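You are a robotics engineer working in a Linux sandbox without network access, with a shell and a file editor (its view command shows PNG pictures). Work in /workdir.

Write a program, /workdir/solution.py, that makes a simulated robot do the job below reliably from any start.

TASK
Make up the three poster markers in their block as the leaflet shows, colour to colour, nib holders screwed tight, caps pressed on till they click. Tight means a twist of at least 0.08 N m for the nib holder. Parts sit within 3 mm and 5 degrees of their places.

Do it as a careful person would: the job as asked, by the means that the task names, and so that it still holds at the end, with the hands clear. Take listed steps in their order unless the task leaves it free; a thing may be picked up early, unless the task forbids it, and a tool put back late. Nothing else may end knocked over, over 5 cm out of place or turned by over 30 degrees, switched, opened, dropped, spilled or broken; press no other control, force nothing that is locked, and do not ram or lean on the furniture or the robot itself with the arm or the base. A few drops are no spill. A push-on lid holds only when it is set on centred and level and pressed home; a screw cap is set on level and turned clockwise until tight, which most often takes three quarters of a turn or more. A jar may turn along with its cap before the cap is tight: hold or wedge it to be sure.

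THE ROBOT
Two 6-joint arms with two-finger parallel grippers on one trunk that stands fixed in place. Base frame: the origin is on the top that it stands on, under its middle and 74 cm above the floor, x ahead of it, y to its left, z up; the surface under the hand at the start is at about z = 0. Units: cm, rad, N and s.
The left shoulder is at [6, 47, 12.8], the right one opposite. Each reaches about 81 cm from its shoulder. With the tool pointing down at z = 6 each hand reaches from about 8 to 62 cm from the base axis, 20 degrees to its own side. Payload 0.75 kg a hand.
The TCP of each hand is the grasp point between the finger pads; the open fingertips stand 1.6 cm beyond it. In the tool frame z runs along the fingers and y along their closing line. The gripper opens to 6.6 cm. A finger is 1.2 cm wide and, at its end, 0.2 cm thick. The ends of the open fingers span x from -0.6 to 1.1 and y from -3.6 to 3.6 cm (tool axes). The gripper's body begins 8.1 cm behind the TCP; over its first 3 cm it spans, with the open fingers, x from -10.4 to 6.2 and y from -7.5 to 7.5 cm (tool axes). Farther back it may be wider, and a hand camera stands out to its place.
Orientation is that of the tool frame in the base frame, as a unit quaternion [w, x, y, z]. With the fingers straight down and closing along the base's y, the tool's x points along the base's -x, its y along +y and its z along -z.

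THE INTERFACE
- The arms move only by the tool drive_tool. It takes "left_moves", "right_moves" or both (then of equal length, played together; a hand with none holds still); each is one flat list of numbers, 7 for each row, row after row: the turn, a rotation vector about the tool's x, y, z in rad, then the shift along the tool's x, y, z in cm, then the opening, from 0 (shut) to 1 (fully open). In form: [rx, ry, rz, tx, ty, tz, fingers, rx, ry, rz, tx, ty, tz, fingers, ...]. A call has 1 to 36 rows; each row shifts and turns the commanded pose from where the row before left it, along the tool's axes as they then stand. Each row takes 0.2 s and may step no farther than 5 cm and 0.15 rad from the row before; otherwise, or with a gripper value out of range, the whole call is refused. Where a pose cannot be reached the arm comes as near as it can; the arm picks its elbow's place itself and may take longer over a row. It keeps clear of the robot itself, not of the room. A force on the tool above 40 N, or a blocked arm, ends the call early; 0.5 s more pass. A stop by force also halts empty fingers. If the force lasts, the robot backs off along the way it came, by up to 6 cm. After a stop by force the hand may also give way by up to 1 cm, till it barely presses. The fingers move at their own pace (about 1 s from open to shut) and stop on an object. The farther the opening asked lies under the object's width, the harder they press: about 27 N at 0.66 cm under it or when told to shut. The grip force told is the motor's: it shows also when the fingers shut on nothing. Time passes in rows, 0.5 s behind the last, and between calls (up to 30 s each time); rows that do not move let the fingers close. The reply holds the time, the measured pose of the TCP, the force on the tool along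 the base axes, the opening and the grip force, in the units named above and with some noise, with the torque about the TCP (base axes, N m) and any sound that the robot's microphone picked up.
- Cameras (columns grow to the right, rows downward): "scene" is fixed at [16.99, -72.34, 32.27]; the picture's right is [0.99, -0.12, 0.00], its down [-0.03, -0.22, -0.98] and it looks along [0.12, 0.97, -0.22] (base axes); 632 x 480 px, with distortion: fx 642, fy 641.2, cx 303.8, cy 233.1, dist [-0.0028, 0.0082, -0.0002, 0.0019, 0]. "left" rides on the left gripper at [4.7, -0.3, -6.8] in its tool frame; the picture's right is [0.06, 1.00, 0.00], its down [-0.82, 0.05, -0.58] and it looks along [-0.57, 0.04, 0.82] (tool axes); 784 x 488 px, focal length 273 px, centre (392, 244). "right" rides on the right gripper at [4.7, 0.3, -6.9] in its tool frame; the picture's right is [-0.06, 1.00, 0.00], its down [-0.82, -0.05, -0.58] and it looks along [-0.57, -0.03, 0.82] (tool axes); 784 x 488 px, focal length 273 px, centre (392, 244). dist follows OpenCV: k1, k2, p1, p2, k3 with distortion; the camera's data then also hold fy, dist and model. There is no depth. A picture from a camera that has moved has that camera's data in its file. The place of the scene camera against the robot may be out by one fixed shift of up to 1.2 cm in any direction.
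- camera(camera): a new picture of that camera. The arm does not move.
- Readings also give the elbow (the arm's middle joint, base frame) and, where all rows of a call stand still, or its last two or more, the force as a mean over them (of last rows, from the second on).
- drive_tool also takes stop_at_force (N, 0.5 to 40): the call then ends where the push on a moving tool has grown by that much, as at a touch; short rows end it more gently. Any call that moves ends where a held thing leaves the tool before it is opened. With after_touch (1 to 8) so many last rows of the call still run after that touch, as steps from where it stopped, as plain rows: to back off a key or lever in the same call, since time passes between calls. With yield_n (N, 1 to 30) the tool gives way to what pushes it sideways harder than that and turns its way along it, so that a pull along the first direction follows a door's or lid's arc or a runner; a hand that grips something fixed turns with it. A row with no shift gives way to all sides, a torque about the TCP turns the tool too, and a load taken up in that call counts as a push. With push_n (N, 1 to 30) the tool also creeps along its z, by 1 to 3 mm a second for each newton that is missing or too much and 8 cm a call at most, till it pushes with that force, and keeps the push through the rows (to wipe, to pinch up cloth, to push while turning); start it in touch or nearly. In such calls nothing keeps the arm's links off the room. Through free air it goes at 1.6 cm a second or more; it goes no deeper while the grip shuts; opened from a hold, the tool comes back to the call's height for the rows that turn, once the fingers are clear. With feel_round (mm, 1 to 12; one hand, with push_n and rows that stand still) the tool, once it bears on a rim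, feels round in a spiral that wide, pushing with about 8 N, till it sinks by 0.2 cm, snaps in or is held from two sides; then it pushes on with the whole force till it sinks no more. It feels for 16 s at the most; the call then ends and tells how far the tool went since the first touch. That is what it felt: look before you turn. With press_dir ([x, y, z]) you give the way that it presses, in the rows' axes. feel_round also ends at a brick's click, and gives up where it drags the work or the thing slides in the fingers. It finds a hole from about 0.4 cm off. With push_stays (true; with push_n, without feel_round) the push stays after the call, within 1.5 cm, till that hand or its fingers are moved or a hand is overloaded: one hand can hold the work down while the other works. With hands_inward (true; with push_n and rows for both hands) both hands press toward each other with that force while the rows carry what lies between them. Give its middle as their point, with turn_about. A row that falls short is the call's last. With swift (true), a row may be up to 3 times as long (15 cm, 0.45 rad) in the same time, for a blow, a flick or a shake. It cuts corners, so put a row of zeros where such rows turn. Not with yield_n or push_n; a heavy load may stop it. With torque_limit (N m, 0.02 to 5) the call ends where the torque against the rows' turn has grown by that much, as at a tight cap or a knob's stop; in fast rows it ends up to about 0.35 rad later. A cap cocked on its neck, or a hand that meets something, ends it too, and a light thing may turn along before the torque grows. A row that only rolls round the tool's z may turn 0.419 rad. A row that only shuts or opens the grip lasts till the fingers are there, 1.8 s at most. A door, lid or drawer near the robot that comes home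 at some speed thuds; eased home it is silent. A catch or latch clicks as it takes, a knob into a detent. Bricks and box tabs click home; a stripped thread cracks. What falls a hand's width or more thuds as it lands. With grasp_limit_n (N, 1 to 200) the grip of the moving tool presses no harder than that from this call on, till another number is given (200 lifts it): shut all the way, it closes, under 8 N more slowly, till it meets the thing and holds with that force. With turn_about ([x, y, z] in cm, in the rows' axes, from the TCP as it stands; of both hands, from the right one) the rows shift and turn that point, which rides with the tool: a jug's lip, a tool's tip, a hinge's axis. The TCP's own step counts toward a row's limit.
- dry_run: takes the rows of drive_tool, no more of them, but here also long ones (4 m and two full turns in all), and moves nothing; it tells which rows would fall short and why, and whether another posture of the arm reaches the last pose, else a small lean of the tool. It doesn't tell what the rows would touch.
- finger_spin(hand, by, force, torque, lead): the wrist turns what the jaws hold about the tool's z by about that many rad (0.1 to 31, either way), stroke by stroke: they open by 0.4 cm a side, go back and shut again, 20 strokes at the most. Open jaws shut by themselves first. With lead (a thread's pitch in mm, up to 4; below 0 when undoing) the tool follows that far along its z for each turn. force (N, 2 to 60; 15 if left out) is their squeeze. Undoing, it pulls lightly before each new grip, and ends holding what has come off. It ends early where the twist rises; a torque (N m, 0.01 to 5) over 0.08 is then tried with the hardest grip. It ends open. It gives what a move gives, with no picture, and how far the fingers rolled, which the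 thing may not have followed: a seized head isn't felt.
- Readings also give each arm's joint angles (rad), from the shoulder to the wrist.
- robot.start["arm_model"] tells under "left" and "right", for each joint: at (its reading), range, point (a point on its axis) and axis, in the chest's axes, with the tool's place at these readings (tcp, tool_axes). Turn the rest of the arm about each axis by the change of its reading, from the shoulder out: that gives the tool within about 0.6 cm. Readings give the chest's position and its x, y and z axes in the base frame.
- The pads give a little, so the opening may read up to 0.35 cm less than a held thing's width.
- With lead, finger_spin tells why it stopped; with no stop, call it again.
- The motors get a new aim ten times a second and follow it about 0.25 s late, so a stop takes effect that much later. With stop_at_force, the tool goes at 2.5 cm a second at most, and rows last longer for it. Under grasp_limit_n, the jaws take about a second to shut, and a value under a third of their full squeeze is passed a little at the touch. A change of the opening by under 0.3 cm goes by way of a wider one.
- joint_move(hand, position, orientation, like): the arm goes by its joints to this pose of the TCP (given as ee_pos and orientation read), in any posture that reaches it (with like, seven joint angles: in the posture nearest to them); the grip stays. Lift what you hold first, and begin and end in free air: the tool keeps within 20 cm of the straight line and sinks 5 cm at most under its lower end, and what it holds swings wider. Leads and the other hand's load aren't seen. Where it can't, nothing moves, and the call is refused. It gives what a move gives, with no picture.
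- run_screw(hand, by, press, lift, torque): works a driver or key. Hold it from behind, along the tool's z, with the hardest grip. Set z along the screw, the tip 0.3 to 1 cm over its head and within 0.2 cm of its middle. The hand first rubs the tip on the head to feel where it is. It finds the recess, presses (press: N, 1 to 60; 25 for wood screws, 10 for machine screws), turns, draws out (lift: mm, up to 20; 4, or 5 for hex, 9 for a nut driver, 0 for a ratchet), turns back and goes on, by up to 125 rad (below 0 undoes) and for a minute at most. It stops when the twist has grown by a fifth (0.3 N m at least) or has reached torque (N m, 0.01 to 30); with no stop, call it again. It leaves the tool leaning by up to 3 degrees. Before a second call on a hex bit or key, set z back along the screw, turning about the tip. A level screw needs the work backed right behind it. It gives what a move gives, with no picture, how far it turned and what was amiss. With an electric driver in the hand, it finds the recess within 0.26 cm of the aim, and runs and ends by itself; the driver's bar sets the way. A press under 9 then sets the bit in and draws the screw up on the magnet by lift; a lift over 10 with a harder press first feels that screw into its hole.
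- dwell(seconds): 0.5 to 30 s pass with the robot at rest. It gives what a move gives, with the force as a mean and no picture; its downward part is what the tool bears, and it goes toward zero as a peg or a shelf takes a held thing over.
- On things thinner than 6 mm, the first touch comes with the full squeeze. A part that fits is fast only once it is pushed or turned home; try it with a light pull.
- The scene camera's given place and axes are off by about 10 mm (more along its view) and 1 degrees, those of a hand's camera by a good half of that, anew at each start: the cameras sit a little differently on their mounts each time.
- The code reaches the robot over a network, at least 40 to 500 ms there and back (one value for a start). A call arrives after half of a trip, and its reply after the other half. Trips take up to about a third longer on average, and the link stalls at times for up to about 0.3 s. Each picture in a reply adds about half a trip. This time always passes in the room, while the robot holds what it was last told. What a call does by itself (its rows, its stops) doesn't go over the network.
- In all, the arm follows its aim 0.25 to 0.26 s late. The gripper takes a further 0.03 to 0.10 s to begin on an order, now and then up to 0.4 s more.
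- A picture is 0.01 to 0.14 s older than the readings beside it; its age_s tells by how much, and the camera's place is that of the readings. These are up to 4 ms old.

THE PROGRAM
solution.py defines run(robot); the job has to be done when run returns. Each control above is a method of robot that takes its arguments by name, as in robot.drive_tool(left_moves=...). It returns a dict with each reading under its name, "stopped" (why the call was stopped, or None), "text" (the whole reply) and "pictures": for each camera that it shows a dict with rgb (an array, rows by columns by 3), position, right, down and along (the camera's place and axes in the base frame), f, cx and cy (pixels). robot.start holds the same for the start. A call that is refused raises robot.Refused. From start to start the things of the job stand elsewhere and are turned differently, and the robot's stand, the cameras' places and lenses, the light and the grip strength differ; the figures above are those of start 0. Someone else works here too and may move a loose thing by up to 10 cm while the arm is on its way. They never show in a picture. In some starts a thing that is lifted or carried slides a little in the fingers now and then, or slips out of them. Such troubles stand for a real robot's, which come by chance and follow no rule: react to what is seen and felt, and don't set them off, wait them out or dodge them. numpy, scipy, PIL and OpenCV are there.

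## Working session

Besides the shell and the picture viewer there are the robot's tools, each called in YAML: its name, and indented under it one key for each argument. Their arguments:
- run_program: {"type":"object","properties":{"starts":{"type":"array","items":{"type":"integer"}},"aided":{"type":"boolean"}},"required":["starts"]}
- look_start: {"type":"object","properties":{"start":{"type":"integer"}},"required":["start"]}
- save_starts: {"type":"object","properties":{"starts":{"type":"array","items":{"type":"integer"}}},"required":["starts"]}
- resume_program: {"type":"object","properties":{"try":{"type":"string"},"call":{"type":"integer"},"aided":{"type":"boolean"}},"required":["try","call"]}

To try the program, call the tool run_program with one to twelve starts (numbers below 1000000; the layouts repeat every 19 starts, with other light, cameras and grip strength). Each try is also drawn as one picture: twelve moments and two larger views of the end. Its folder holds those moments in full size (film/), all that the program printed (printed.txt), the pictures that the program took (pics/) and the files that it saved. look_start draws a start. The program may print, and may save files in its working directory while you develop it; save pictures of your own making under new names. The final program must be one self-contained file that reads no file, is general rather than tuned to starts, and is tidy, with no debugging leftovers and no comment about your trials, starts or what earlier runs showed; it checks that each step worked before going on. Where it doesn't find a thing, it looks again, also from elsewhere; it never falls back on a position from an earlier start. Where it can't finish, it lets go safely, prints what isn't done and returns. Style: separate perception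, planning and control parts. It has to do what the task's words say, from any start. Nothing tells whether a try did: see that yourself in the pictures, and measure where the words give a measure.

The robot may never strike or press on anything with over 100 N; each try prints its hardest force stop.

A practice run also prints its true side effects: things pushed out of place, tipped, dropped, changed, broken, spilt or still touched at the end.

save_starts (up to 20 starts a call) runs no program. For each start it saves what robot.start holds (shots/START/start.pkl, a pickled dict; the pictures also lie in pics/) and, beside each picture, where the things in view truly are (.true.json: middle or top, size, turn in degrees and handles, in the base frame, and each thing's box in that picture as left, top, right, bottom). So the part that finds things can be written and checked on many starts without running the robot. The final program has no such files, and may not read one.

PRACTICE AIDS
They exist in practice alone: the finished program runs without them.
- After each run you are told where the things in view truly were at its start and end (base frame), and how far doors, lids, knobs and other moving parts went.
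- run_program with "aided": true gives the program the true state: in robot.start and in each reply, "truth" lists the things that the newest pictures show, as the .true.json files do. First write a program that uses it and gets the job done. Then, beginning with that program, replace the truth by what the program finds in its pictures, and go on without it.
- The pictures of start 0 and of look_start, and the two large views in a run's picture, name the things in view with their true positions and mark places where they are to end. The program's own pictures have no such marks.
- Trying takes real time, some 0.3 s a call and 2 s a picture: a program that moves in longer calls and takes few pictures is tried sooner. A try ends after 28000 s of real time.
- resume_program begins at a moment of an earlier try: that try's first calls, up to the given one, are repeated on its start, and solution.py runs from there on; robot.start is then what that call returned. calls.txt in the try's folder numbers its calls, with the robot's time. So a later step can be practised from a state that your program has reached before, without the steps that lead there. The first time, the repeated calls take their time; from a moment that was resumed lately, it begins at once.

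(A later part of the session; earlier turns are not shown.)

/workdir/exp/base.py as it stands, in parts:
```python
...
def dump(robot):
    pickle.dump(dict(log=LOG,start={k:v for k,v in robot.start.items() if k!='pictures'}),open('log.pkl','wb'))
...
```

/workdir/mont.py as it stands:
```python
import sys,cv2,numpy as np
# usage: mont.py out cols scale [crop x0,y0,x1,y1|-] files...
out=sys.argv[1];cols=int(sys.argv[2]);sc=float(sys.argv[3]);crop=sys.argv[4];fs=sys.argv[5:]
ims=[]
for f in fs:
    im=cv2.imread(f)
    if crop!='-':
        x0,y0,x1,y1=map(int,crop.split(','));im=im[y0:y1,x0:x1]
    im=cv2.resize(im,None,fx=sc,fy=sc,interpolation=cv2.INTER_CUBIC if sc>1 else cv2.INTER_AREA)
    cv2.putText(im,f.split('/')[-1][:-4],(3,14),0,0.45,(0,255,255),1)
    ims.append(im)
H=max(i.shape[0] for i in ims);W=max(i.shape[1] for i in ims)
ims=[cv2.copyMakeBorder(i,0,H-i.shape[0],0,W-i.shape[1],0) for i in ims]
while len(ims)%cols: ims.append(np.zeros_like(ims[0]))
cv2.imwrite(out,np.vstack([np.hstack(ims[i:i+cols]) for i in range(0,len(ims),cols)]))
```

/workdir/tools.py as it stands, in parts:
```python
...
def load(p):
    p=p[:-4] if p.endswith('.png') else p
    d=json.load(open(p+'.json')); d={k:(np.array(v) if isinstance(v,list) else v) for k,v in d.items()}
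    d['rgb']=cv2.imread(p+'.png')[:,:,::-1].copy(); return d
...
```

View /workdir/view/a.png

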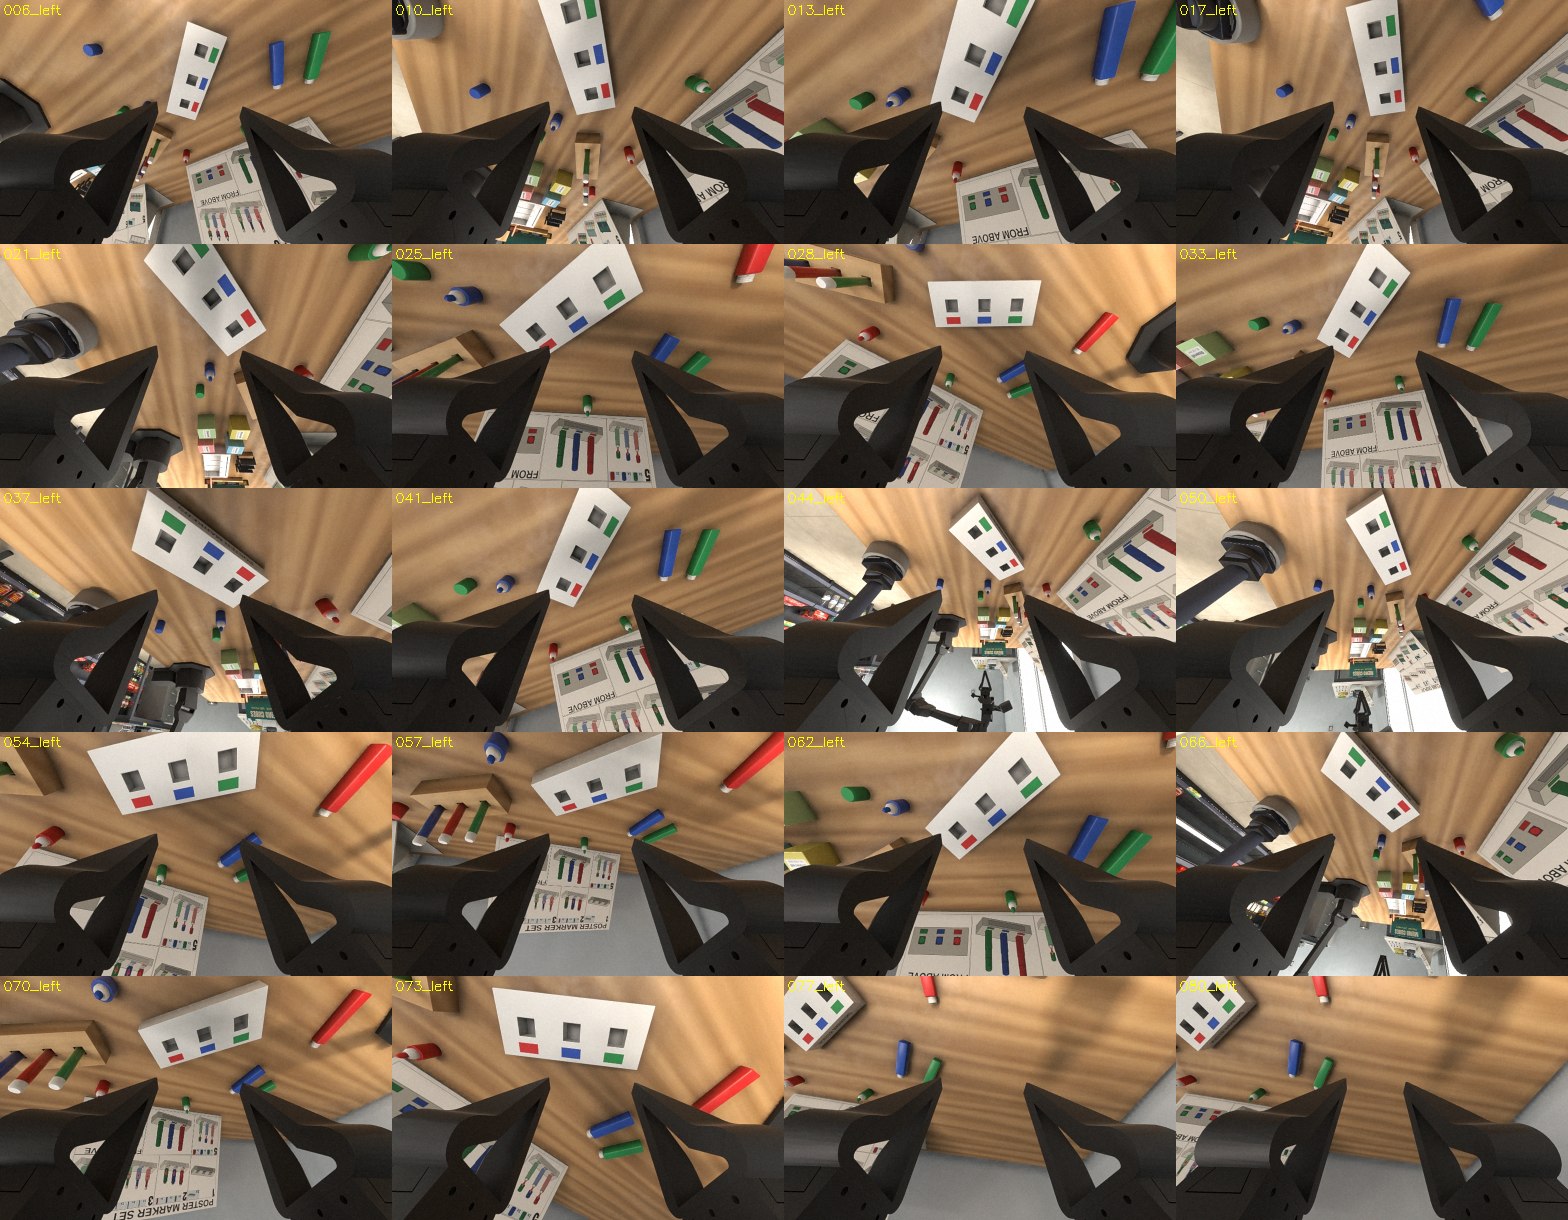

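```bash
cd /workdir; python3 - <<'EOF'
from tools import *
def quat_R(q): return Rot.from_quat([q[1],q[2],q[3],q[0]]).as_matrix()
for s in range(19):
    st=pickle.load(open(f'shots/{s}/start.pkl','rb'))
    o=f'{s:2d}'
    for side in('left','right'):
        p=st['pictures'][side]; R=quat_R(st[side+'_orientation']); t=np.array(st[side+'_ee_pos'])
        o+=f" | {np.round(R.T@(p['position']-t),2)} al {np.round(R.T@p['along'],2)} r {np.round(R.T@p['right'],2)} {p['rgb'].shape[:2]} {'dist' in p}"
    print(o)
EOF
python3 mont.py view/a.png 5 0.4 - $(for s in 0 1 2 3 4 5 6 7 8 9 10 11 12 13 14 15 16 17 18; do echo shots/$s/pics/000_right.png; done)
```

```text
 0 | [ 4.6  -0.29 -6.81] al [-0.57  0.04  0.82] r [ 0.06  1.   -0.  ] (488, 784) False | [ 4.71  0.28 -6.8 ] al [-0.57 -0.03  0.82] r [-0.06  1.   -0.  ] (488, 784) False
 1 | [ 4.65 -0.23 -6.81] al [-0.57  0.03  0.82] r [ 0.06  1.   -0.  ] (488, 784) False | [ 4.88  0.3  -6.69] al [-0.57 -0.04  0.82] r [-0.06  1.    0.  ] (488, 784) False
 2 | [ 4.44 -0.23 -6.55] al [-0.57  0.03  0.82] r [0.06 1.   0.  ] (488, 784) False | [ 4.73  0.27 -6.78] al [-0.57 -0.04  0.82] r [-0.06  1.    0.  ] (488, 784) False
 3 | [ 4.77 -0.33 -6.76] al [-0.57  0.03  0.82] r [0.06 1.   0.  ] (488, 784) False | [ 4.66  0.32 -6.81] al [-0.57 -0.04  0.82] r [-0.06  1.    0.  ] (488, 784) False
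 4 | [ 4.8  -0.25 -6.78] al [-0.57  0.04  0.82] r [ 0.06  1.   -0.  ] (488, 784) False | [ 4.67  0.22 -6.77] al [-0.57 -0.03  0.82] r [-0.06  1.    0.  ] (488, 784) False
 5 | [ 4.79 -0.24 -6.8 ] al [-0.57  0.03  0.82] r [0.06 1.   0.  ] (488, 784) False | [ 4.68  0.25 -6.81] al [-0.57 -0.04  0.82] r [-0.06  1.    0.  ] (488, 784) False
 6 | [ 4.64 -0.37 -6.8 ] al [-0.57  0.04  0.82] r [ 0.06  1.   -0.  ] (488, 784) False | [ 4.7   0.33 -6.8 ] al [-0.57 -0.03  0.82] r [-0.06  1.    0.  ] (488, 784) False
 7 | [ 4.62 -0.29 -6.8 ] al [-0.57  0.04  0.82] r [ 0.06  1.   -0.  ] (488, 784) False | [ 4.73  0.29 -6.8 ] al [-0.58 -0.03  0.82] r [-0.06  1.    0.  ] (488, 784) False
 8 | [ 4.69 -0.19 -6.76] al [-0.57  0.04  0.82] r [ 0.06  1.   -0.  ] (488, 784) False | [ 4.7   0.23 -6.78] al [-0.57 -0.03  0.82] r [-0.06  1.   -0.  ] (488, 784) False
 9 | [ 4.77 -0.22 -6.76] al [-0.57  0.04  0.82] r [ 0.06  1.   -0.  ] (488, 784) False | [ 4.64  0.24 -6.76] al [-0.57 -0.03  0.82] r [-0.06  1.   -0.  ] (488, 784) False
10 | [ 4.63 -0.28 -6.79] al [-0.57  0.04  0.82] r [ 0.06  1.   -0.  ] (488, 784) False | [ 4.4   0.24 -6.37] al [-0.57 -0.03  0.82] r [-0.06  1.   -0.  ] (488, 784) False
11 | [ 4.74 -0.36 -6.78] al [-0.57  0.03  0.82] r [0.06 1.   0.  ] (488, 784) False | [ 4.69  0.3  -6.76] al [-0.58 -0.04  0.82] r [-0.06  1.    0.  ] (488, 784) False
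12 | [ 4.78 -0.32 -6.79] al [-0.57  0.04  0.82] r [ 0.06  1.   -0.  ] (488, 784) False | [ 4.63  0.24 -6.78] al [-0.57 -0.03  0.82] r [-0.06  1.    0.  ] (488, 784) False
13 | [ 4.69 -0.25 -6.81] al [-0.57  0.04  0.82] r [ 0.06  1.   -0.  ] (488, 784) False | [ 4.71  0.27 -6.79] al [-0.57 -0.04  0.82] r [-0.06  1.    0.  ] (488, 784) False
14 | [ 4.65 -0.24 -6.79] al [-0.57  0.03  0.82] r [0.06 1.   0.  ] (488, 784) False | [ 4.72  0.26 -6.82] al [-0.57 -0.03  0.82] r [-0.06  1.   -0.  ] (488, 784) False
15 | [ 4.62 -0.23 -6.79] al [-0.57  0.04  0.82] r [ 0.06  1.   -0.  ] (488, 784) False | [ 4.76  0.28 -6.79] al [-0.57 -0.04  0.82] r [-0.06  1.    0.  ] (488, 784) False
16 | [ 4.64 -0.31 -6.77] al [-0.57  0.03  0.82] r [0.06 1.   0.  ] (488, 784) False | [ 4.73  0.26 -6.8 ] al [-0.57 -0.03  0.82] r [-0.06  1.   -0.  ] (488, 784) False
17 | [ 4.68 -0.36 -6.81] al [-0.57  0.04  0.82] r [ 0.06  1.   -0.  ] (488, 784) False | [ 4.72  0.29 -6.8 ] al [-0.57 -0.03  0.82] r [-0.06  1.   -0.  ] (488, 784) False
18 | [ 4.72 -0.22 -6.81] al [-0.57  0.03  0.82] r [0.06 1.   0.  ] (488, 784) False | [ 4.71  0.24 -6.8 ] al [-0.57 -0.04  0.82] r [-0.06  1.   -0.  ] (488, 784) False
```

View /workdir/view/a.png

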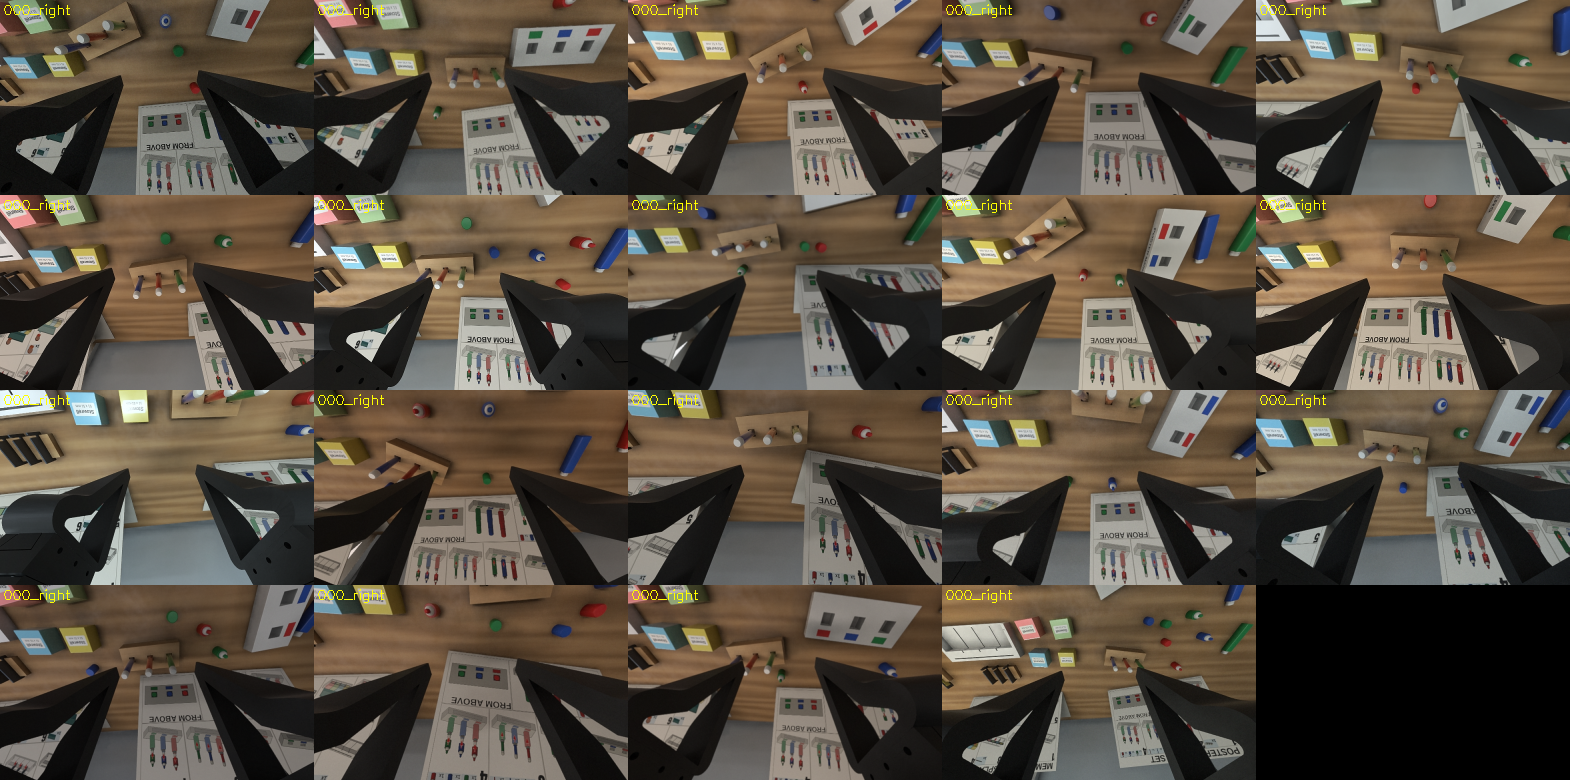

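```bash
mkdir -p /workdir/src && cd /workdir && cat > src/a_geometry.py <<'EOF'
import cv2
import numpy as np
from scipy.spatial.transform import Rotation

# ======================================================================
# Geometry: poses are 4 x 4 matrices, lengths are cm, angles are rad
# ======================================================================

X, Y, Z = np.eye(3)
DEG = np.pi / 180


def unit(v):
    v = np.asarray(v, float)
    return v / np.maximum(np.linalg.norm(v, axis=-1, keepdims=True), 1e-12)


def norm(v):
    return float(np.linalg.norm(v))


def rot(vector):
    return cv2.Rodrigues(np.asarray(vector, float))[0]


def rotvec(matrix):
    return Rotation.from_matrix(matrix[:3, :3]).as_rotvec()


def pose(position=(0, 0, 0), rotation=None):
    t = np.eye(4)
    t[:3, 3] = position
    if rotation is not None:
        t[:3, :3] = rotation[:3, :3]
    return t


def inv(t):
    return pose(-t[:3, :3].T @ t[:3, 3], t[:3, :3].T)


def apply(t, points):
    return np.asarray(points, float) @ t[:3, :3].T + t[:3, 3]


def twist(x):
    """The pose for six numbers: a shift, then a rotation vector."""
    return pose(x[:3], rot(x[3:6]))


def untwist(t):
    return np.r_[t[:3, 3], rotvec(t)]


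def shifted(t, shift):
    return pose(t[:3, 3] + shift, t)


def turned(t, vector, about):
    """The pose t, turned by a rotation vector about a point."""
    r = rot(vector)
    return pose(about + r @ (t[:3, 3] - about), r @ t[:3, :3])


def between(a, b, share):
    return pose(a[:3, 3] + share * (b[:3, 3] - a[:3, 3]),
                a[:3, :3] @ rot(share * rotvec(a[:3, :3].T @ b[:3, :3])))


def align(a, b):
    """The shortest rotation vector that takes direction a to direction b."""
    axis = np.cross(unit(a), unit(b))
    if norm(axis) < 1e-9 and np.dot(a, b) < 0:
        return np.pi * unit(np.cross(a, X if abs(unit(a)[0]) < 0.9 else Y))
    return unit(axis) * np.arctan2(norm(axis), np.dot(unit(a), unit(b)))


def angle(a, b):
    return norm(align(a, b))


def wrap(a, period=2 * np.pi):
    return (a + period / 2) % period - period / 2


def heading(v):
    return float(np.arctan2(v[1], v[0]))


def gauss_newton(residuals, x, rounds=4, step=1e-4):
    """Least squares; returns the solution and its information matrix."""
    x = np.array(x, float)
    for _ in range(rounds):
        r = residuals(x)
        jac = np.stack([(residuals(x + step * e) - r) / step for e in np.eye(len(x))], 1)
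        info = jac.T @ jac
        dx = np.linalg.solve(info + 1e-9 * np.eye(len(x)), -jac.T @ r)
        x += dx
        if np.abs(dx).max() < 1e-5:
            break
    return x, info


class Chain:
    """Kinematics of one arm, from the robot's own description of it."""

    def __init__(self, model, chest):
        self.used = [i for i, axis in enumerate(model["axis"]) if norm(axis) > 0.5]
        self.zero = np.array(model["at"])[self.used]
        self.low, self.high = np.array(model["range"])[self.used].T
        self.points = np.array(model["point"])[self.used] + chest
        self.axes = unit(np.array(model["axis"])[self.used])
        u, _, v = np.linalg.svd(np.array(model["tool_axes"]).T)
        self.tool = pose(np.array(model["tcp"]) + chest, u @ v)
        self.shoulder = self.points[1]

    def frames(self, q):
        """The tool's pose, and a point and the direction of each joint's axis."""
        t, points, axes = np.eye(4), [], []
        for point, axis, turn in zip(self.points, self.axes, q - self.zero):
            points.append(t[:3, :3] @ point + t[:3, 3])
            axes.append(t[:3, :3] @ axis)
            r = rot(axis * turn)
            t = t @ pose(point - r @ point, r)
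        return t @ self.tool, np.array(points), np.array(axes)

    def forward(self, q):
        return self.frames(q)[0]

    def jacobian(self, q):
        t, points, axes = self.frames(q)
        return t, np.vstack([np.cross(axes, t[:3, 3] - points).T, axes.T])

    def inverse(self, goal, q):
        """The joint angles near q that give the goal, or None."""
        q = np.array(q, float)
        scale = np.array([1, 1, 1, 20, 20, 20.0])
        for _ in range(40):
            t, jac = self.jacobian(q)
            error = scale * np.r_[goal[:3, 3] - t[:3, 3], rotvec(goal[:3, :3] @ t[:3, :3].T)]
            if norm(error) < 1e-3:
                return q
            jac = scale[:, None] * jac
            dq = np.linalg.solve(jac.T @ jac + 0.02 * np.eye(6), jac.T @ error)
            q += dq * min(1.0, 0.35 / np.abs(dq).max())
        return None

    def margin(self, q):
        return float(min((q - self.low).min(), (self.high - q).min()))
EOF
cat > src/b_vision.py <<'EOF'


# ======================================================================
# Perception: pictures, colours and the fitting of outlines to edges
# ======================================================================

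COLOURS = ("red", "green", "blue")


def ramp(x, low, high):
    return np.clip((x - low) / (high - low), 0, 1)


class View:
    """One picture with its camera's pose (columns: right, down, along)."""

    def __init__(self, picture, camera, balance=(1.0, 1.0, 1.0)):
        self.image = picture["rgb"].astype(np.float32) * np.float32(balance)
        self.height, self.width = self.image.shape[:2]
        self.focal = np.array([picture["f"], picture.get("fy", picture["f"])], float)
        self.centre = np.array([picture["cx"], picture["cy"]], float) - 0.5
        self.camera = camera
        self.hidden = np.zeros((self.height, self.width), bool)
        self.maps = {}

    def pixels(self, local):
        return self.focal * local[..., :2] / np.maximum(local[..., 2:], 0.3) + self.centre

    def project(self, points):
        return self.pixels(apply(inv(self.camera), points))

    def rays(self, uv):
        xy = (np.asarray(uv, float) - self.centre) / self.focal
        return unit(np.concatenate([xy, np.ones_like(xy[..., :1])], -1)) @ self.camera[:3, :3].T

    def on_level(self, uv, z):
        rays, eye = self.rays(uv), self.camera[:3, 3]
        return eye + rays * (z - eye[2]) / np.minimum(rays[..., 2:], -1e-3)

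    def inside(self, uv, border=2):
        return ((uv[..., 0] > border) & (uv[..., 0] < self.width - 1 - border)
                & (uv[..., 1] > border) & (uv[..., 1] < self.height - 1 - border))

    def lookup(self, layer, uv):
        uv = np.rint(uv).astype(int)
        return layer[np.clip(uv[..., 1], 0, self.height - 1), np.clip(uv[..., 0], 0, self.width - 1)]

    def layer(self, name):
        """How much each pixel looks like the named material, from 0 to 1."""
        if not self.maps:
            self.maps["log"] = np.log(cv2.GaussianBlur(self.image, (0, 0), 0.7) + 8)
        if name not in self.maps:
            r, g, b = cv2.split(self.maps["log"])
            if name == "red":
                value = ramp(r - g - 0.5 * np.abs(g - b), 0.3, 0.65)
            elif name == "green":
                value = ramp(g - r, 0.1, 0.45) * ramp(g - b, 0.0, 0.2)
            elif name == "blue":
                value = ramp(b - r, 0.25, 0.6) * ramp(b - g, 0.1, 0.35)
            elif name == "white":
                spread = np.maximum(np.maximum(r, g), b) - np.minimum(np.minimum(r, g), b)
                value = ramp(spread, 0.4, 0.2) * ramp(g, 3.85, 4.2)
            else:
                value = g / 0.5 if name == "light" else -g / 0.5
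            self.maps[name] = value.astype(np.float32)
        return self.maps[name]

    def edges(self, uv, normals, material, reach):
        """Seeks along each outward normal for where the material ends.

        Returns the distances in pixels and a weight for each, 0 where there is no edge.
        """
        steps = np.arange(-reach - 3.5, reach + 3.6, 0.5)
        line = uv[:, None] + steps[None, :, None] * normals[:, None]
        along = normals[:, None, ::-1] * [1.0, -1.0]

        def sample(layer):
            grids = [(line + k * along).astype(np.float32) for k in (-1.2, 0, 1.2)]
            return sum(cv2.remap(layer, g, None, cv2.INTER_LINEAR, borderMode=cv2.BORDER_REPLICATE)
                       for g in grids) / 3

        share, colour = sample(self.layer(material)), sample(self.image)
        drop = (share[:, :-8] + share[:, 1:-7] - share[:, 7:-1] - share[:, 8:]) / 2
        change = np.linalg.norm(colour[:, 2:-6] - colour[:, 6:-2], axis=2)
        middle = steps[4:-4]
        score = np.minimum(drop, 1) * np.sqrt(change) * np.exp(-0.5 * (middle / (reach + 0.5)) ** 2)
        score[:, :3] = score[:, -3:] = -1
        rows, best = np.arange(len(uv)), score.argmax(1)
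        window = colour[rows[:, None], np.clip(best[:, None] + np.arange(-2, 11), 0, len(steps) - 1)]
        contrast = window[:, 1:4].mean(1) - window[:, -4:-1].mean(1)
        level = np.einsum("nkc,nc->nk", window, unit(contrast))
        slope = level[:, :-2] - level[:, 2:]
        slope = np.maximum(slope - 0.4 * slope.max(1, keepdims=True), 0) + 1e-6
        offset = middle[best] + slope @ np.arange(-2.5, 2.6, 0.5) / slope.sum(1)
        found = uv + offset[:, None] * normals
        weight = ramp(drop[rows, best], 0.2, 0.5) * ramp(np.linalg.norm(contrast, axis=1), 8, 30)
        return offset, weight * self.inside(found, 3) * self.inside(uv, 3)


class Outline:
    """Points on the edges of a model, with the material on their inner side."""

    def __init__(self):
        self.parts = []

    def add(self, points, tangents, outward, material, weight=1.0):
        points = np.atleast_2d(points)
        if len(points):
            self.parts.append((points, np.broadcast_to(tangents, points.shape),
                               np.broadcast_to(outward, points.shape), material, weight))
        return self

    def line(self, a, b, outward, material, count=8, weight=1.0, trim=0.1):
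        a, b = np.asarray(a, float), np.asarray(b, float)
        share = np.linspace(trim, 1 - trim, count)[:, None]
        return self.add(a + share * (b - a), unit(b - a), outward, material, weight)

    def rectangle(self, centre, size, material, count=6, weight=1.0, trim=0.15):
        for u, v, a, b in ((X, Y, size[0], size[1]), (Y, X, size[1], size[0])):
            for side in (-1, 1):
                mid = centre + side * u * a / 2
                self.line(mid - v * b / 2, mid + v * b / 2, side * u, material,
                          max(3, round(count * b / max(size))), weight, trim)
        return self


class Matches:
    """The edges found in one view for the outline of one model."""

    def __init__(self, view, outline, local, reach, visible=None):
        points, normals, targets, weights = [], [], [], []
        by_material = {}
        for part in outline.parts:
            by_material.setdefault(part[3], []).append(part)
        self.expected = 0.0
        for material, parts in by_material.items():
            p, tangent, outward = (np.vstack([part[k] for part in parts]) for k in range(3))
            w = np.concatenate([np.full(len(part[0]), part[4]) for part in parts])
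            seen = apply(local, p)
            uv = view.pixels(seen)
            n = unit(view.pixels(apply(local, p + 0.01 * tangent)) - uv)[:, ::-1] * [1, -1]
            n *= np.sign(np.sum(n * (view.pixels(apply(local, p + 0.01 * outward)) - uv), 1))[:, None]
            keep = view.inside(uv, 4) & (seen[:, 2] > 1.5)
            if visible is not None:
                keep &= visible(p, uv)
            if not keep.any():
                continue
            offset, weight = view.edges(uv[keep], n[keep], material, reach)
            self.expected += w[keep].sum()
            points.append(p[keep])
            normals.append(n[keep])
            targets.append(uv[keep] + offset[:, None] * n[keep])
            weights.append(weight * w[keep])
        self.view = view
        self.points = np.vstack(points + [np.zeros((0, 3))])
        self.normals = np.vstack(normals + [np.zeros((0, 2))])
        self.targets = np.vstack(targets + [np.zeros((0, 2))])
        self.weights = np.concatenate(weights + [np.zeros(0)])

    def errors(self, local):
        return np.sum((self.view.pixels(apply(local, self.points)) - self.targets) * self.normals, 1)

    def trust(self, local, scale):
        return self.weights / (1 + (self.errors(local) / scale) ** 2) ** 2

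    def support(self, local):
        """The share of the outline that lies on edges, and how many points that is."""
        good = float(np.sum(np.minimum(self.weights * 2, 1) * (self.weights > 0)
                            * (np.abs(self.errors(local)) < 1.2)))
        return good / max(len(self.points), 1), good
EOF
cat > dev.py <<'EOF'
import glob,sys,json,pickle
_src=''.join(open(f).read() for f in sorted(glob.glob('/workdir/src/[a-z]_*.py')))
exec(compile(_src,'all.py','exec'))
np.set_printoptions(precision=3, suppress=True, linewidth=200)
def loadpic(p):
    p=p[:-4] if p.endswith('.png') else p
    d=json.load(open(p+'.json')); d={k:(np.array(v) if isinstance(v,list) else v) for k,v in d.items()}
    d['rgb']=cv2.imread(p+'.png')[:,:,::-1].copy(); return d
def campose(d):
    R=np.stack([d['right'],d['down'],d['along']],1); u,_,v=np.linalg.svd(R); return pose(d['position'],u@v)
def qpose(rep,side):
    q=rep[side+'_orientation']; return pose(rep[side+'_ee_pos'],Rotation.from_quat([q[1],q[2],q[3],q[0]]).as_matrix())
def loadrun(run):
    L=pickle.load(open(run+'/log.pkl','rb')); fs=[f for f in sorted(glob.glob(run+'/pics/*.png')) if '/000_' not in f]
    pics=[e for e in L['log'] if e['kind']=='pic']
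    for e,f in zip(pics,fs): e['file']=f
    return L['start'],pics,L['log']
from tools import zoom
EOF
cat > exp/f1.py <<'EOF'
from dev import *
G=dict(pitch=6.25,s=2.29,tl=2.8,t0=-2.05,t1=-3.45,L=20,W=8,zt=0.0)
def outline(G,cols=('red','blue','green')):
    o=Outline()
    for k,c in zip((-1,0,1),cols):
        o.rectangle(np.array([k*G['pitch'],0,3.4]),(G['s'],G['s']),'dark')
        o.rectangle(np.array([k*G['pitch'],(G['t0']+G['t1'])/2,3.4+G['zt']]),(G['tl'],G['t0']-G['t1']),c)
    o.rectangle(np.array([0,0,3.4]),(G['L'],G['W']),'white',20,trim=.04)
    return o
def tags(v):
    out={}
    white=v.layer('white')
    for c in COLOURS:
        n,lab,st,cen=cv2.connectedComponentsWithStats((v.layer(c)>.5).astype(np.uint8))
        out[c]=[cen[i] for i in range(1,n) if st[i,4]>30]
    return out
def fit(v,B,local=None):
    o=outline(G)
    if local is None:
        local=inv(v.camera)@B
        tp=np.array([[k*6.25,-2.75,3.4] for k in(-1,0,1)]); uv=v.pixels(apply(local,tp)); T=tags(v)
        best=None
        for k,c in enumerate(('red','blue','green')):
            for cen in T[c]:
                d=cen-uv[k]
                if norm(d)>70: continue
                r=align(v.rays(uv[k])@v.camera[:3,:3],v.rays(cen)@v.camera[:3,:3]); l=pose((0,0,0),rot(r))@local
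                l2,s=refine(v,o,l)
                if best is None or s[1]>best[1][1]: best=(l2,s)
        return best
def refine(v,o,l,reaches=(10,7,5,3,2,2)):
    dark=cv2.dilate((v.layer('light')<7.9).astype(np.uint8)*(np.arange(488)[:,None]>150).astype(np.uint8),np.ones((3,3)))
    dark=cv2.dilate(cv2.morphologyEx(dark,cv2.MORPH_OPEN,np.ones((1,1))),np.ones((5,5)))
    for reach in reaches:
        m=Matches(v,o,l,reach)
        if len(m.points)<20: return l,(0,0)
        x=np.zeros(6)
        for sc in (reach,reach/2.5):
            w=np.sqrt(m.trust(l@twist(x),sc))
            x,_=gauss_newton(lambda x:np.r_[w*m.errors(l@twist(x)),x*[.3,.3,.3,3,3,3]],x,2)
        l=l@twist(x)
    return l,m.support(l)
if __name__=='__main__':
    res=[]
    for run in sorted(glob.glob('runs/003_*')):
        st,pics,_=loadrun(run)
        b=[t for t in st['truth'] if t['name']=='marker block'][0]
        B=pose([*b['centre'][:2],0],rot(Z*b['yaw']*DEG))
        for e in pics:
            if e['tag']: continue
            d=loadpic(e['file']); v=View(d,campose(d)); r=fit(v,B)
            if r is None: print(e['file'],'none'); continue
            l,s=r; C=B@inv(l)
            m=Matches(v,outline(G),l,2); er=m.errors(l)[m.weights>.5]
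            res.append(dict(e,run=run,local=l,B=B,sup=s))
            print(e['file'][9:],np.round(s,2),'dp',C[:3,3]-v.camera[:3,3],'dr',rotvec(C@inv(v.camera))/DEG,'mad %.2f'%np.median(np.abs(er)))
    pickle.dump(res,open('exp/f1.pkl','wb'))
EOF
PYTHONPATH=. python3 exp/f1.py > exp/f1.txt; grep -E "start2/|start7/" exp/f1.txt | sed 's/pics//'
```

```text
Traceback (most recent call last):
  File "/workdir/exp/f1.py", line 1, in <module>
    from dev import *
  File "/workdir/dev.py", line 3, in <module>
    exec(compile(_src,'all.py','exec'))
    ~~~~^^^^^^^^^^^^^^^^^^^^^^^^^^^^^^^
  File "all.py", line 1, in <module>
    import glob,sys,json,pickle
    ^^^^^^^^^^
ModuleNotFoundError: No module named 'cv2'
```

```bash
cd /workdir && printf '#!/bin/bash\nOMP_NUM_THREADS=1 OPENBLAS_NUM_THREADS=1 PYTHONPATH=/workdir:/workdir/exp:$PYTHONPATH exec python3 "$@"\n' > py && chmod +x py && time ./py exp/f1.py > exp/f1.txt; grep -E "start2/|start7/" exp/f1.txt | sed 's/pics//'
```

```text
start2//006_left.png [  1. 182.] dp [-1.24   0.728  1.678] dr [-0.066  2.208  5.46 ] mad 0.17
start2//010_left.png [  1. 156.] dp [-0.533  1.47   1.73 ] dr [0.04  2.84  5.556] mad 0.19
start2//013_left.png [  0.99 147.  ] dp [-0.763  0.646  1.825] dr [-0.266  3.051  5.921] mad 0.22
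start2//017_left.png [  1. 176.] dp [-0.631  1.378  1.734] dr [0.122 2.489 5.434] mad 0.14
start2//021_left.png [  1. 161.] dp [0.011 1.981 1.553] dr [0.08  2.857 5.728] mad 0.17
start2//025_left.png [  0.95 168.  ] dp [-0.982 -0.208  1.753] dr [-0.164  1.95   6.096] mad 0.16
start2//028_left.png [  1. 182.] dp [-0.013 -0.752  1.721] dr [-0.013  2.431  5.319] mad 0.17
start2//033_left.png [  0.99 178.  ] dp [-1.057  0.372  1.786] dr [-0.367  2.219  5.513] mad 0.16
start2//037_left.png [  0.95 173.73] dp [0.332 2.472 1.102] dr [-0.269  3.851  5.983] mad 0.19
start2//041_left.png [  0.99 174.  ] dp [-0.851  0.488  1.701] dr [-0.745  1.887  5.282] mad 0.18
start2//044_left.png [  0.98 178.55] dp [-0.455  2.385  0.478] dr [-1.331  5.191  5.047] mad 0.15
start2//050_left.png [  1. 182.] dp [-0.755  2.269  0.671] dr [-1.154  4.391  5.386] mad 0.16
start2//054_left.png [  1. 168.] dp [-0.626 -0.684  1.488] dr [-0.492  1.752  6.088] mad 0.20
start2//057_left.png [  0.89 162.04] dp [-0.892 -0.461  0.667] dr [-1.789  1.517  5.314] mad 0.07
start2//062_left.png [  0.99 176.  ] dp [-0.85   0.122  1.995] dr [0.084 2.29  5.758] mad 0.17
start2//066_left.png [  0.98 176.9 ] dp [0.181 2.404 1.142] dr [-0.161  4.076  5.223] mad 0.20
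start2//070_left.png [  0.89 162.  ] dp [-0.5   -0.816  1.13 ] dr [-0.822  1.136  4.854] mad 0.08
start2//073_left.png [  1. 182.] dp [-0.201 -0.663  1.766] dr [-0.226  2.579  6.316] mad 0.19
start2//098_right.png [  0.99 170.  ] dp [-0.2   -0.478  1.193] dr [3.746 1.14  1.579] mad 0.19
start2//108_right.png [  1. 119.] dp [-0.505  0.029  0.713] dr [3.558 1.899 1.993] mad 0.21
start2//112_right.png [  0.94 153.37] dp [-0.158  0.229  1.192] dr [3.433 1.632 1.298] mad 0.14
start2//116_right.png [  0.9  161.16] dp [-0.641 -0.335  1.215] dr [1.962 2.36  1.85 ] mad 0.18
start2//120_right.png [  0.9  159.11] dp [-0.296  0.118  1.002] dr [3.127 2.15  2.095] mad 0.16
start2//125_right.png [  0.9  163.55] dp [-0.376 -0.154  1.209] dr [2.473 2.237 2.531] mad 0.15
start2//130_right.png [  1. 159.] dp [-0.061  0.401  1.097] dr [3.413 0.955 0.838] mad 0.20
start2//134_right.png [  1. 182.] dp [-0.601 -0.949  1.069] dr [3.99  0.184 1.701] mad 0.19
start7//006_left.png [  0.97 176.28] dp [-0.387  0.782  0.192] dr [-2.139 -0.759 -4.006] mad 0.23
start7//010_left.png [  1.   124.55] dp [0.385 0.53  0.265] dr [-1.738  0.055 -3.934] mad 0.24
start7//013_left.png [  0.98 126.2 ] dp [-0.232  0.544  0.34 ] dr [-1.519 -0.149 -3.949] mad 0.16
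start7//017_left.png [  0.98 156.42] dp [0.375 0.503 0.393] dr [-1.707  0.266 -3.889] mad 0.17
start7//020_left.png [  0.99 122.26] dp [0.619 0.159 0.353] dr [-1.586  0.096 -4.021] mad 0.19
start7//024_left.png [  0.96 174.35] dp [-1.008  0.502  0.28 ] dr [-1.953 -1.146 -4.117] mad 0.21
start7//027_left.png [  0.98 178.39] dp [-1.11  -0.033  0.429] dr [-1.711 -0.982 -3.935] mad 0.20
start7//031_left.png [  1.   137.38] dp [0.835 0.203 0.355] dr [-1.488  0.35  -3.858] mad 0.23
start7//034_left.png [  0.97 172.8 ] dp [-0.334  0.648  0.363] dr [-1.913 -0.207 -3.936] mad 0.18
start7//038_left.png [  0.93 161.19] dp [0.546 0.036 0.262] dr [-1.516 -1.431 -3.8  ] mad 0.21
start7//042_left.png [  0.94 163.15] dp [-0.544  0.525  0.457] dr [-1.585  0.137 -4.064] mad 0.23
start7//045_left.png [  0.96 174.  ] dp [0.593 0.442 0.182] dr [-0.948 -2.458 -3.217] mad 0.26
start7//049_left.png [  0.99 169.12] dp [ 0.642 -0.049  0.677] dr [-0.387  1.127 -4.022] mad 0.19
start7//053_left.png [  0.97 166.08] dp [0.423 0.269 0.631] dr [-0.703 -1.021 -3.905] mad 0.24
start7//057_left.png [  1.   155.85] dp [-1.219  0.174  0.321] dr [-1.462 -0.861 -4.274] mad 0.26
start7//060_left.png [  0.88 160.  ] dp [-1.463 -0.013 -0.015] dr [ 0.334 -0.391 -4.318] mad 0.33
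start7//064_left.png [  1.   181.12] dp [-0.952  0.233  0.465] dr [-2.534 -0.473 -3.536] mad 0.24
start7//067_left.png [  0.98 174.71] dp [-0.737  0.625  0.322] dr [-2.56  -0.875 -3.794] mad 0.22
start7//071_left.png [  0.93 161.01] dp [0.66  0.238 0.135] dr [-1.584 -1.535 -3.438] mad 0.22
start7//075_left.png [  0.89 162.  ] dp [-1.465 -0.003  0.264] dr [-0.802 -0.44  -4.292] mad 0.35
start7//078_left.png [  0.94 163.82] dp [-1.37  -0.019  0.363] dr [-1.587 -1.879 -4.032] mad 0.22
start7//111_right.png [  0.91 134.44] dp [-0.294 -0.678  1.04 ] dr [ 0.469  4.605 -2.104] mad 0.16
start7//115_right.png [  0.9 162. ] dp [-0.342 -1.012  0.73 ] dr [ 0.387  3.553 -1.018] mad 0.27
start7//122_right.png [  1. 172.] dp [-0.191 -1.054  0.93 ] dr [ 0.962  3.801 -1.957] mad 0.27
real	0m9.854s
user	0m9.449s
sys	0m0.336s
```

```bash
cd /workdir && cat > exp/f2.py <<'EOF'
from f1 import *
import f1
res=[r for r in pickle.load(open('exp/f1.pkl','rb')) if r['sup'][1]>130]
keys=['pitch','s','tl','t0','t1','L','W','zt']
def pts(G): 
    o=outline(G); by={}
    for p in o.parts: by.setdefault(p[3],[]).append(p)
    return np.vstack([p[0] for ps in by.values() for p in ps]), np.concatenate([[m]*len(p[0]) for m,ps in by.items() for p in ps])
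P0,mat=pts(G)
dP={k:(pts({**G,k:G[k]+1e-3})[0]-P0)/1e-3 for k in keys}
groups={}
for r in res: groups.setdefault((r['run'],r['cam']),[]).append(r)
free=['pitch','s','tl','t0','t1','L','zt']
for g,rs in groups.items():
    H=0;b=0
    for r in rs:
        d=loadpic(r['file']); v=View(d,campose(d)); l=r['local']; m=Matches(v,outline(G),l,2)
        idx=np.array([np.argmin(np.linalg.norm(P0-p,axis=1)) for p in m.points])
        e=m.errors(l); w=np.sqrt(m.trust(l,1.0))
        Jp=np.stack([(m.errors(l@twist(1e-4*x))-e)/1e-4 for x in np.eye(6)],1)
        px=lambda P:np.sum(v.pixels(apply(l,P))*m.normals,1)
        Jg=[(px(m.points+1e-3*dP[k][idx])-px(m.points))/1e-3 for k in free]
        mm=mat[idx]
        Jg+=[(mm=='dark')*1.,np.isin(mm,COLOURS)*1.,(mm=='white')*1.]
        uv=v.pixels(apply(l,m.points))-v.centre
        Jg+=[np.sum(uv*m.normals,1)/272.8, np.sum(uv*m.normals,1)*np.sum((uv/272.8)**2,1)]
        Jg=np.stack(Jg,1)*w[:,None];Jp=Jp*w[:,None];e=e*w
        Q=np.eye(len(e))-Jp@np.linalg.pinv(Jp)
        H=H+Jg.T@Q@Jg;b=b-Jg.T@Q@e
    x=np.linalg.solve(H,b)
    print(g[0][9:],g[1],len(rs),np.array([G[k] for k in free])+x[:len(free)],'bias',x[len(free):-2],'df,k1',x[-2:])
EOF
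./py exp/f2.py
```

```text
start15 left 20 [ 6.21   2.353  2.814 -2.009 -3.423 19.99   0.036] bias [-0.37  -0.289  0.067] df,k1 [-0.392 -0.   ]
start15 right 3 [ 6.222  2.348  2.829 -2.007 -3.434 20.015  0.047] bias [-0.355 -0.286  0.165] df,k1 [-0.973 -0.002]
start2 left 18 [ 6.227  2.346  2.826 -2.01  -3.431 20.031  0.031] bias [-0.284 -0.242  0.098] df,k1 [0.031 0.   ]
start2 right 7 [ 6.223  2.339  2.813 -2.01  -3.423 20.026  0.057] bias [-0.285 -0.243  0.19 ] df,k1 [0.13  0.001]
start26 left 16 [ 6.22   2.342  2.811 -2.006 -3.415 20.038  0.038] bias [-0.273 -0.209  0.034] df,k1 [ 0.104 -0.   ]
start26 right 2 [ 6.161  2.307  2.811 -1.973 -3.392 19.965  0.065] bias [-0.066 -0.198 -0.381] df,k1 [-0.017 -0.005]
start7 left 18 [ 6.223  2.358  2.812 -2.009 -3.413 20.049  0.042] bias [-0.528 -0.379  0.174] df,k1 [0.497 0.   ]
start7 right 3 [ 6.235  2.349  2.846 -1.996 -3.426 20.125  0.06 ] bias [-0.428 -0.516  0.276] df,k1 [ 0.557 -0.002]
```

```bash
cd /workdir && python3 - <<'EOF'
import re
s=open('src/b_vision.py').read()
s=s.replace('''        level = np.einsum("nkc,nc->nk", window, unit(contrast))
''','''        light = (window / 100) ** GAMMA
        level = np.einsum("nkc,nc->nk", light, unit(light[:, 1:4].mean(1) - light[:, -4:-1].mean(1)))
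''').replace('COLOURS = ("red", "green", "blue")\n','COLOURS = ("red", "green", "blue")\nGAMMA = 2.2\n').replace("0) + 1e-6\n","0) + 1e-9\n")
open('src/b_vision.py','w').write(s)
EOF
sed -i "s/^G=.*/G=dict(pitch=6.2,s=2.34,tl=2.8,t0=-2.0,t1=-3.4,L=20,W=8,zt=0.04)/" exp/f1.py; ./py exp/f1.py > exp/f1.txt;  ./py exp/f2.py
cat > exp/f3.py <<'EOF'
from dev import *
from scipy.optimize import least_squares
res=[r for r in pickle.load(open('exp/f1.pkl','rb')) if r['sup'][1]>120]
groups={}
for r in res: groups.setdefault((r['run'],r['cam']),[]).append(r)
for g,rs in groups.items():
    if len(rs)<7: continue
    st=loadrun(g[0])[0]; side=g[1]; ch=Chain(st['arm_model'][side],np.array(st['chest position']))
    data=[]
    for r in rs:
        T=qpose(r['rep'],side); q0=np.array(r['rep'][side+'_joint angles'])[ch.used]
        C=campose(r['pic']); mount=inv(T)@C
        data.append((q0,T,C,r['B']@inv(r['local']),mount,np.r_[r['rep'][side+'_wrist_force'],r['rep'][side+'_wrist_torque']]))
    print(g, 'fk err',np.std([untwist(inv(ch.forward(d[0]))@d[1]) for d in data],0), 'mount sd',np.std([untwist(inv(data[0][4])@d[4]) for d in data],0))
    M=pose(np.mean([d[4][:3,3] for d in data],0),Rotation.from_matrix([d[4][:3,:3] for d in data]).mean().as_matrix())
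    def grav(q):
        t,P,A=ch.frames(q)
        cs=[(P[1]+P[2])/2,(P[2]+P[4])/2,P[4]+(t[:3,3]-P[4])*.45]; ms=[.8,.9,1.0]
        return np.array([sum(m*np.dot(np.cross(c-P[j],-Z),A[j]) for k,(c,m) in enumerate(zip(cs,ms)) if j<=[1,2,5][k]) for j in range(6)])*.0981
    for name in('mount+base','offs','offs+flex','offs+flex+base','offs+flex+scale'):
        def f(x):
            out=[]
            for q,T,C,Ct,_,F in data:
                q=ch.inverse(C@inv(M),q)
                dq=np.zeros(6); Bs=np.eye(4)
                if 'offs' in name: dq=dq+x[6:12]
                if 'flex' in name: dq=dq+grav(q)*x[12:18]
                if 'scale' in name: dq=dq+(q-data[0][0])*x[24:30]
                if 'base' in name: Bs=twist(x[18:24])
                else: Bs=twist(x[18:24]*[1,1,0,0,0,1]*.1)
                e=untwist(inv(Bs@ch.forward(q+dq)@M@twist(x[:6]))@Ct)
                out+=list(e*[1,1,1,20,20,20])
            return np.r_[out,x*.02]
        r=least_squares(f,np.zeros(30),loss='soft_l1',f_scale=.1); e=r.fun[:-30].reshape(-1,6)
        print('  %-16s'%name,'pos',np.round(e[:,:3].std(0),2),'deg',np.round(e[:,3:].std(0)/20/DEG,2),'mount',np.round(r.x[:3],2),np.round(r.x[3:6]/DEG,1),'off',np.round(r.x[6:12]/DEG,1),'flex',np.round(r.x[12:18]/DEG,1))
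EOF
./py exp/f3.py
```

```text
start15 left 20 [ 6.215  2.351  2.817 -2.015 -3.429 20.011  0.04 ] bias [-0.06  -0.024 -0.132] df,k1 [0.189 0.   ]
start15 right 3 [ 6.217  2.343  2.823 -2.008 -3.434 20.016  0.049] bias [-0.049 -0.025 -0.043] df,k1 [0.225 0.001]
start2 left 18 [ 6.237  2.347  2.829 -2.014 -3.438 20.061  0.032] bias [-0.003 -0.021  0.01 ] df,k1 [0.085 0.001]
start2 right 7 [ 6.227  2.336  2.816 -2.012 -3.428 20.044  0.05 ] bias [-0.005  0.011 -0.004] df,k1 [-0.024  0.001]
start26 left 16 [ 6.234  2.345  2.823 -2.004 -3.422 20.068  0.039] bias [ 0.025  0.002 -0.05 ] df,k1 [0.344 0.001]
start26 right 3 [ 6.207  2.324  2.818 -1.993 -3.404 20.038  0.055] bias [ 0.087  0.059 -0.281] df,k1 [ 1.208 -0.001]
start7 left 18 [ 6.227  2.344  2.819 -2.003 -3.416 20.054  0.044] bias [-0.045 -0.048 -0.05 ] df,k1 [0.292 0.   ]
start7 right 3 [ 6.237  2.355  2.846 -1.991 -3.423 20.117  0.059] bias [-0.127 -0.158 -0.043] df,k1 [ 0.903 -0.003]
('runs/003_start15', 'left') fk err [0.021 0.022 0.032 0.001 0.001 0.001] mount sd [0.031 0.047 0.045 0.001 0.001 0.001]
  mount+base       pos [0.22 0.39 0.2 ] deg [0.54 0.66 0.46] mount [ 0.49 -0.2   1.75] [-0.3 -2.3  3.1] off [-0. -0. -0.  0.  0.  0.] flex [-0. -0. -0.  0. -0.  0.]
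  offs             pos [0.1  0.07 0.04] deg [0.2  0.2  0.13] mount [0.04 0.1  1.18] [-0.4  2.9 -4.1] off [-1.8 -0.  -0.4  3.6  2.6 -8.4] flex [-0. -0.  0. -0. -0.  0.]
  offs+flex        pos [0.1  0.07 0.04] deg [0.19 0.21 0.13] mount [0.04 0.13 1.15] [-0.3  2.8 -4. ] off [-1.8  0.5  1.   3.6  2.5 -8.4] flex [ -0.   -0.1  -0.4  -0.3   0.  -27.6]
  offs+flex+base   pos [0.1  0.07 0.04] deg [0.19 0.21 0.13] mount [0.04 0.08 1.23] [-0.3  2.8 -3.9] off [-1.8  0.6  0.2  3.5  2.5 -8.4] flex [ -0.   -0.   -0.2  -0.1   0.  -22.8]
  offs+flex+scale  pos [0.1  0.08 0.04] deg [0.19 0.18 0.12] mount [0.04 0.18 1.09] [-0.3  2.8 -4. ] off [-1.7  2.9 -0.2  3.6  2.5 -8.5] flex [  0.   -0.4  -0.1   8.1  -0.1 -18.2]
('runs/003_start2', 'left') fk err [0.024 0.034 0.031 0.001 0.001 0.001] mount sd [0.028 0.054 0.044 0.001 0.001 0.001]Traceback (most recent call last):
  File "/workdir/exp/f3.py", line 34, in <module>
    r=least_squares(f,np.zeros(30),loss='soft_l1',f_scale=.1); e=r.fun[:-30].reshape(-1,6)
    return func(*args, **kwargs)
    vector_fun = VectorFunction(
        fun_wrapped,
    ...<6 lines>...
        workers=workers
    )
    self._update_fun()
    ~~~~~~~~~~~~~~~~^^
    self.f = self.fun_wrapped(xp_copy(self.x))
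             ~~~~~~~~~~~~~~~~^^^^^^^^^^^^^^^^^
    return np.atleast_1d(self.fun(x))
                         ~~~~~~~~^^^
    return self.f(x, *self.args, **self.kwargs)
           ~~~~~~^^^^^^^^^^^^^^^^^^^^^^^^^^^^^^
  File "/workdir/exp/f3.py", line 31, in f
    e=untwist(inv(Bs@ch.forward(q+dq)@M@twist(x[:6]))@Ct)
                                ~^~~
TypeError: unsupported operand type(s) for +: 'NoneType' and 'float'
```

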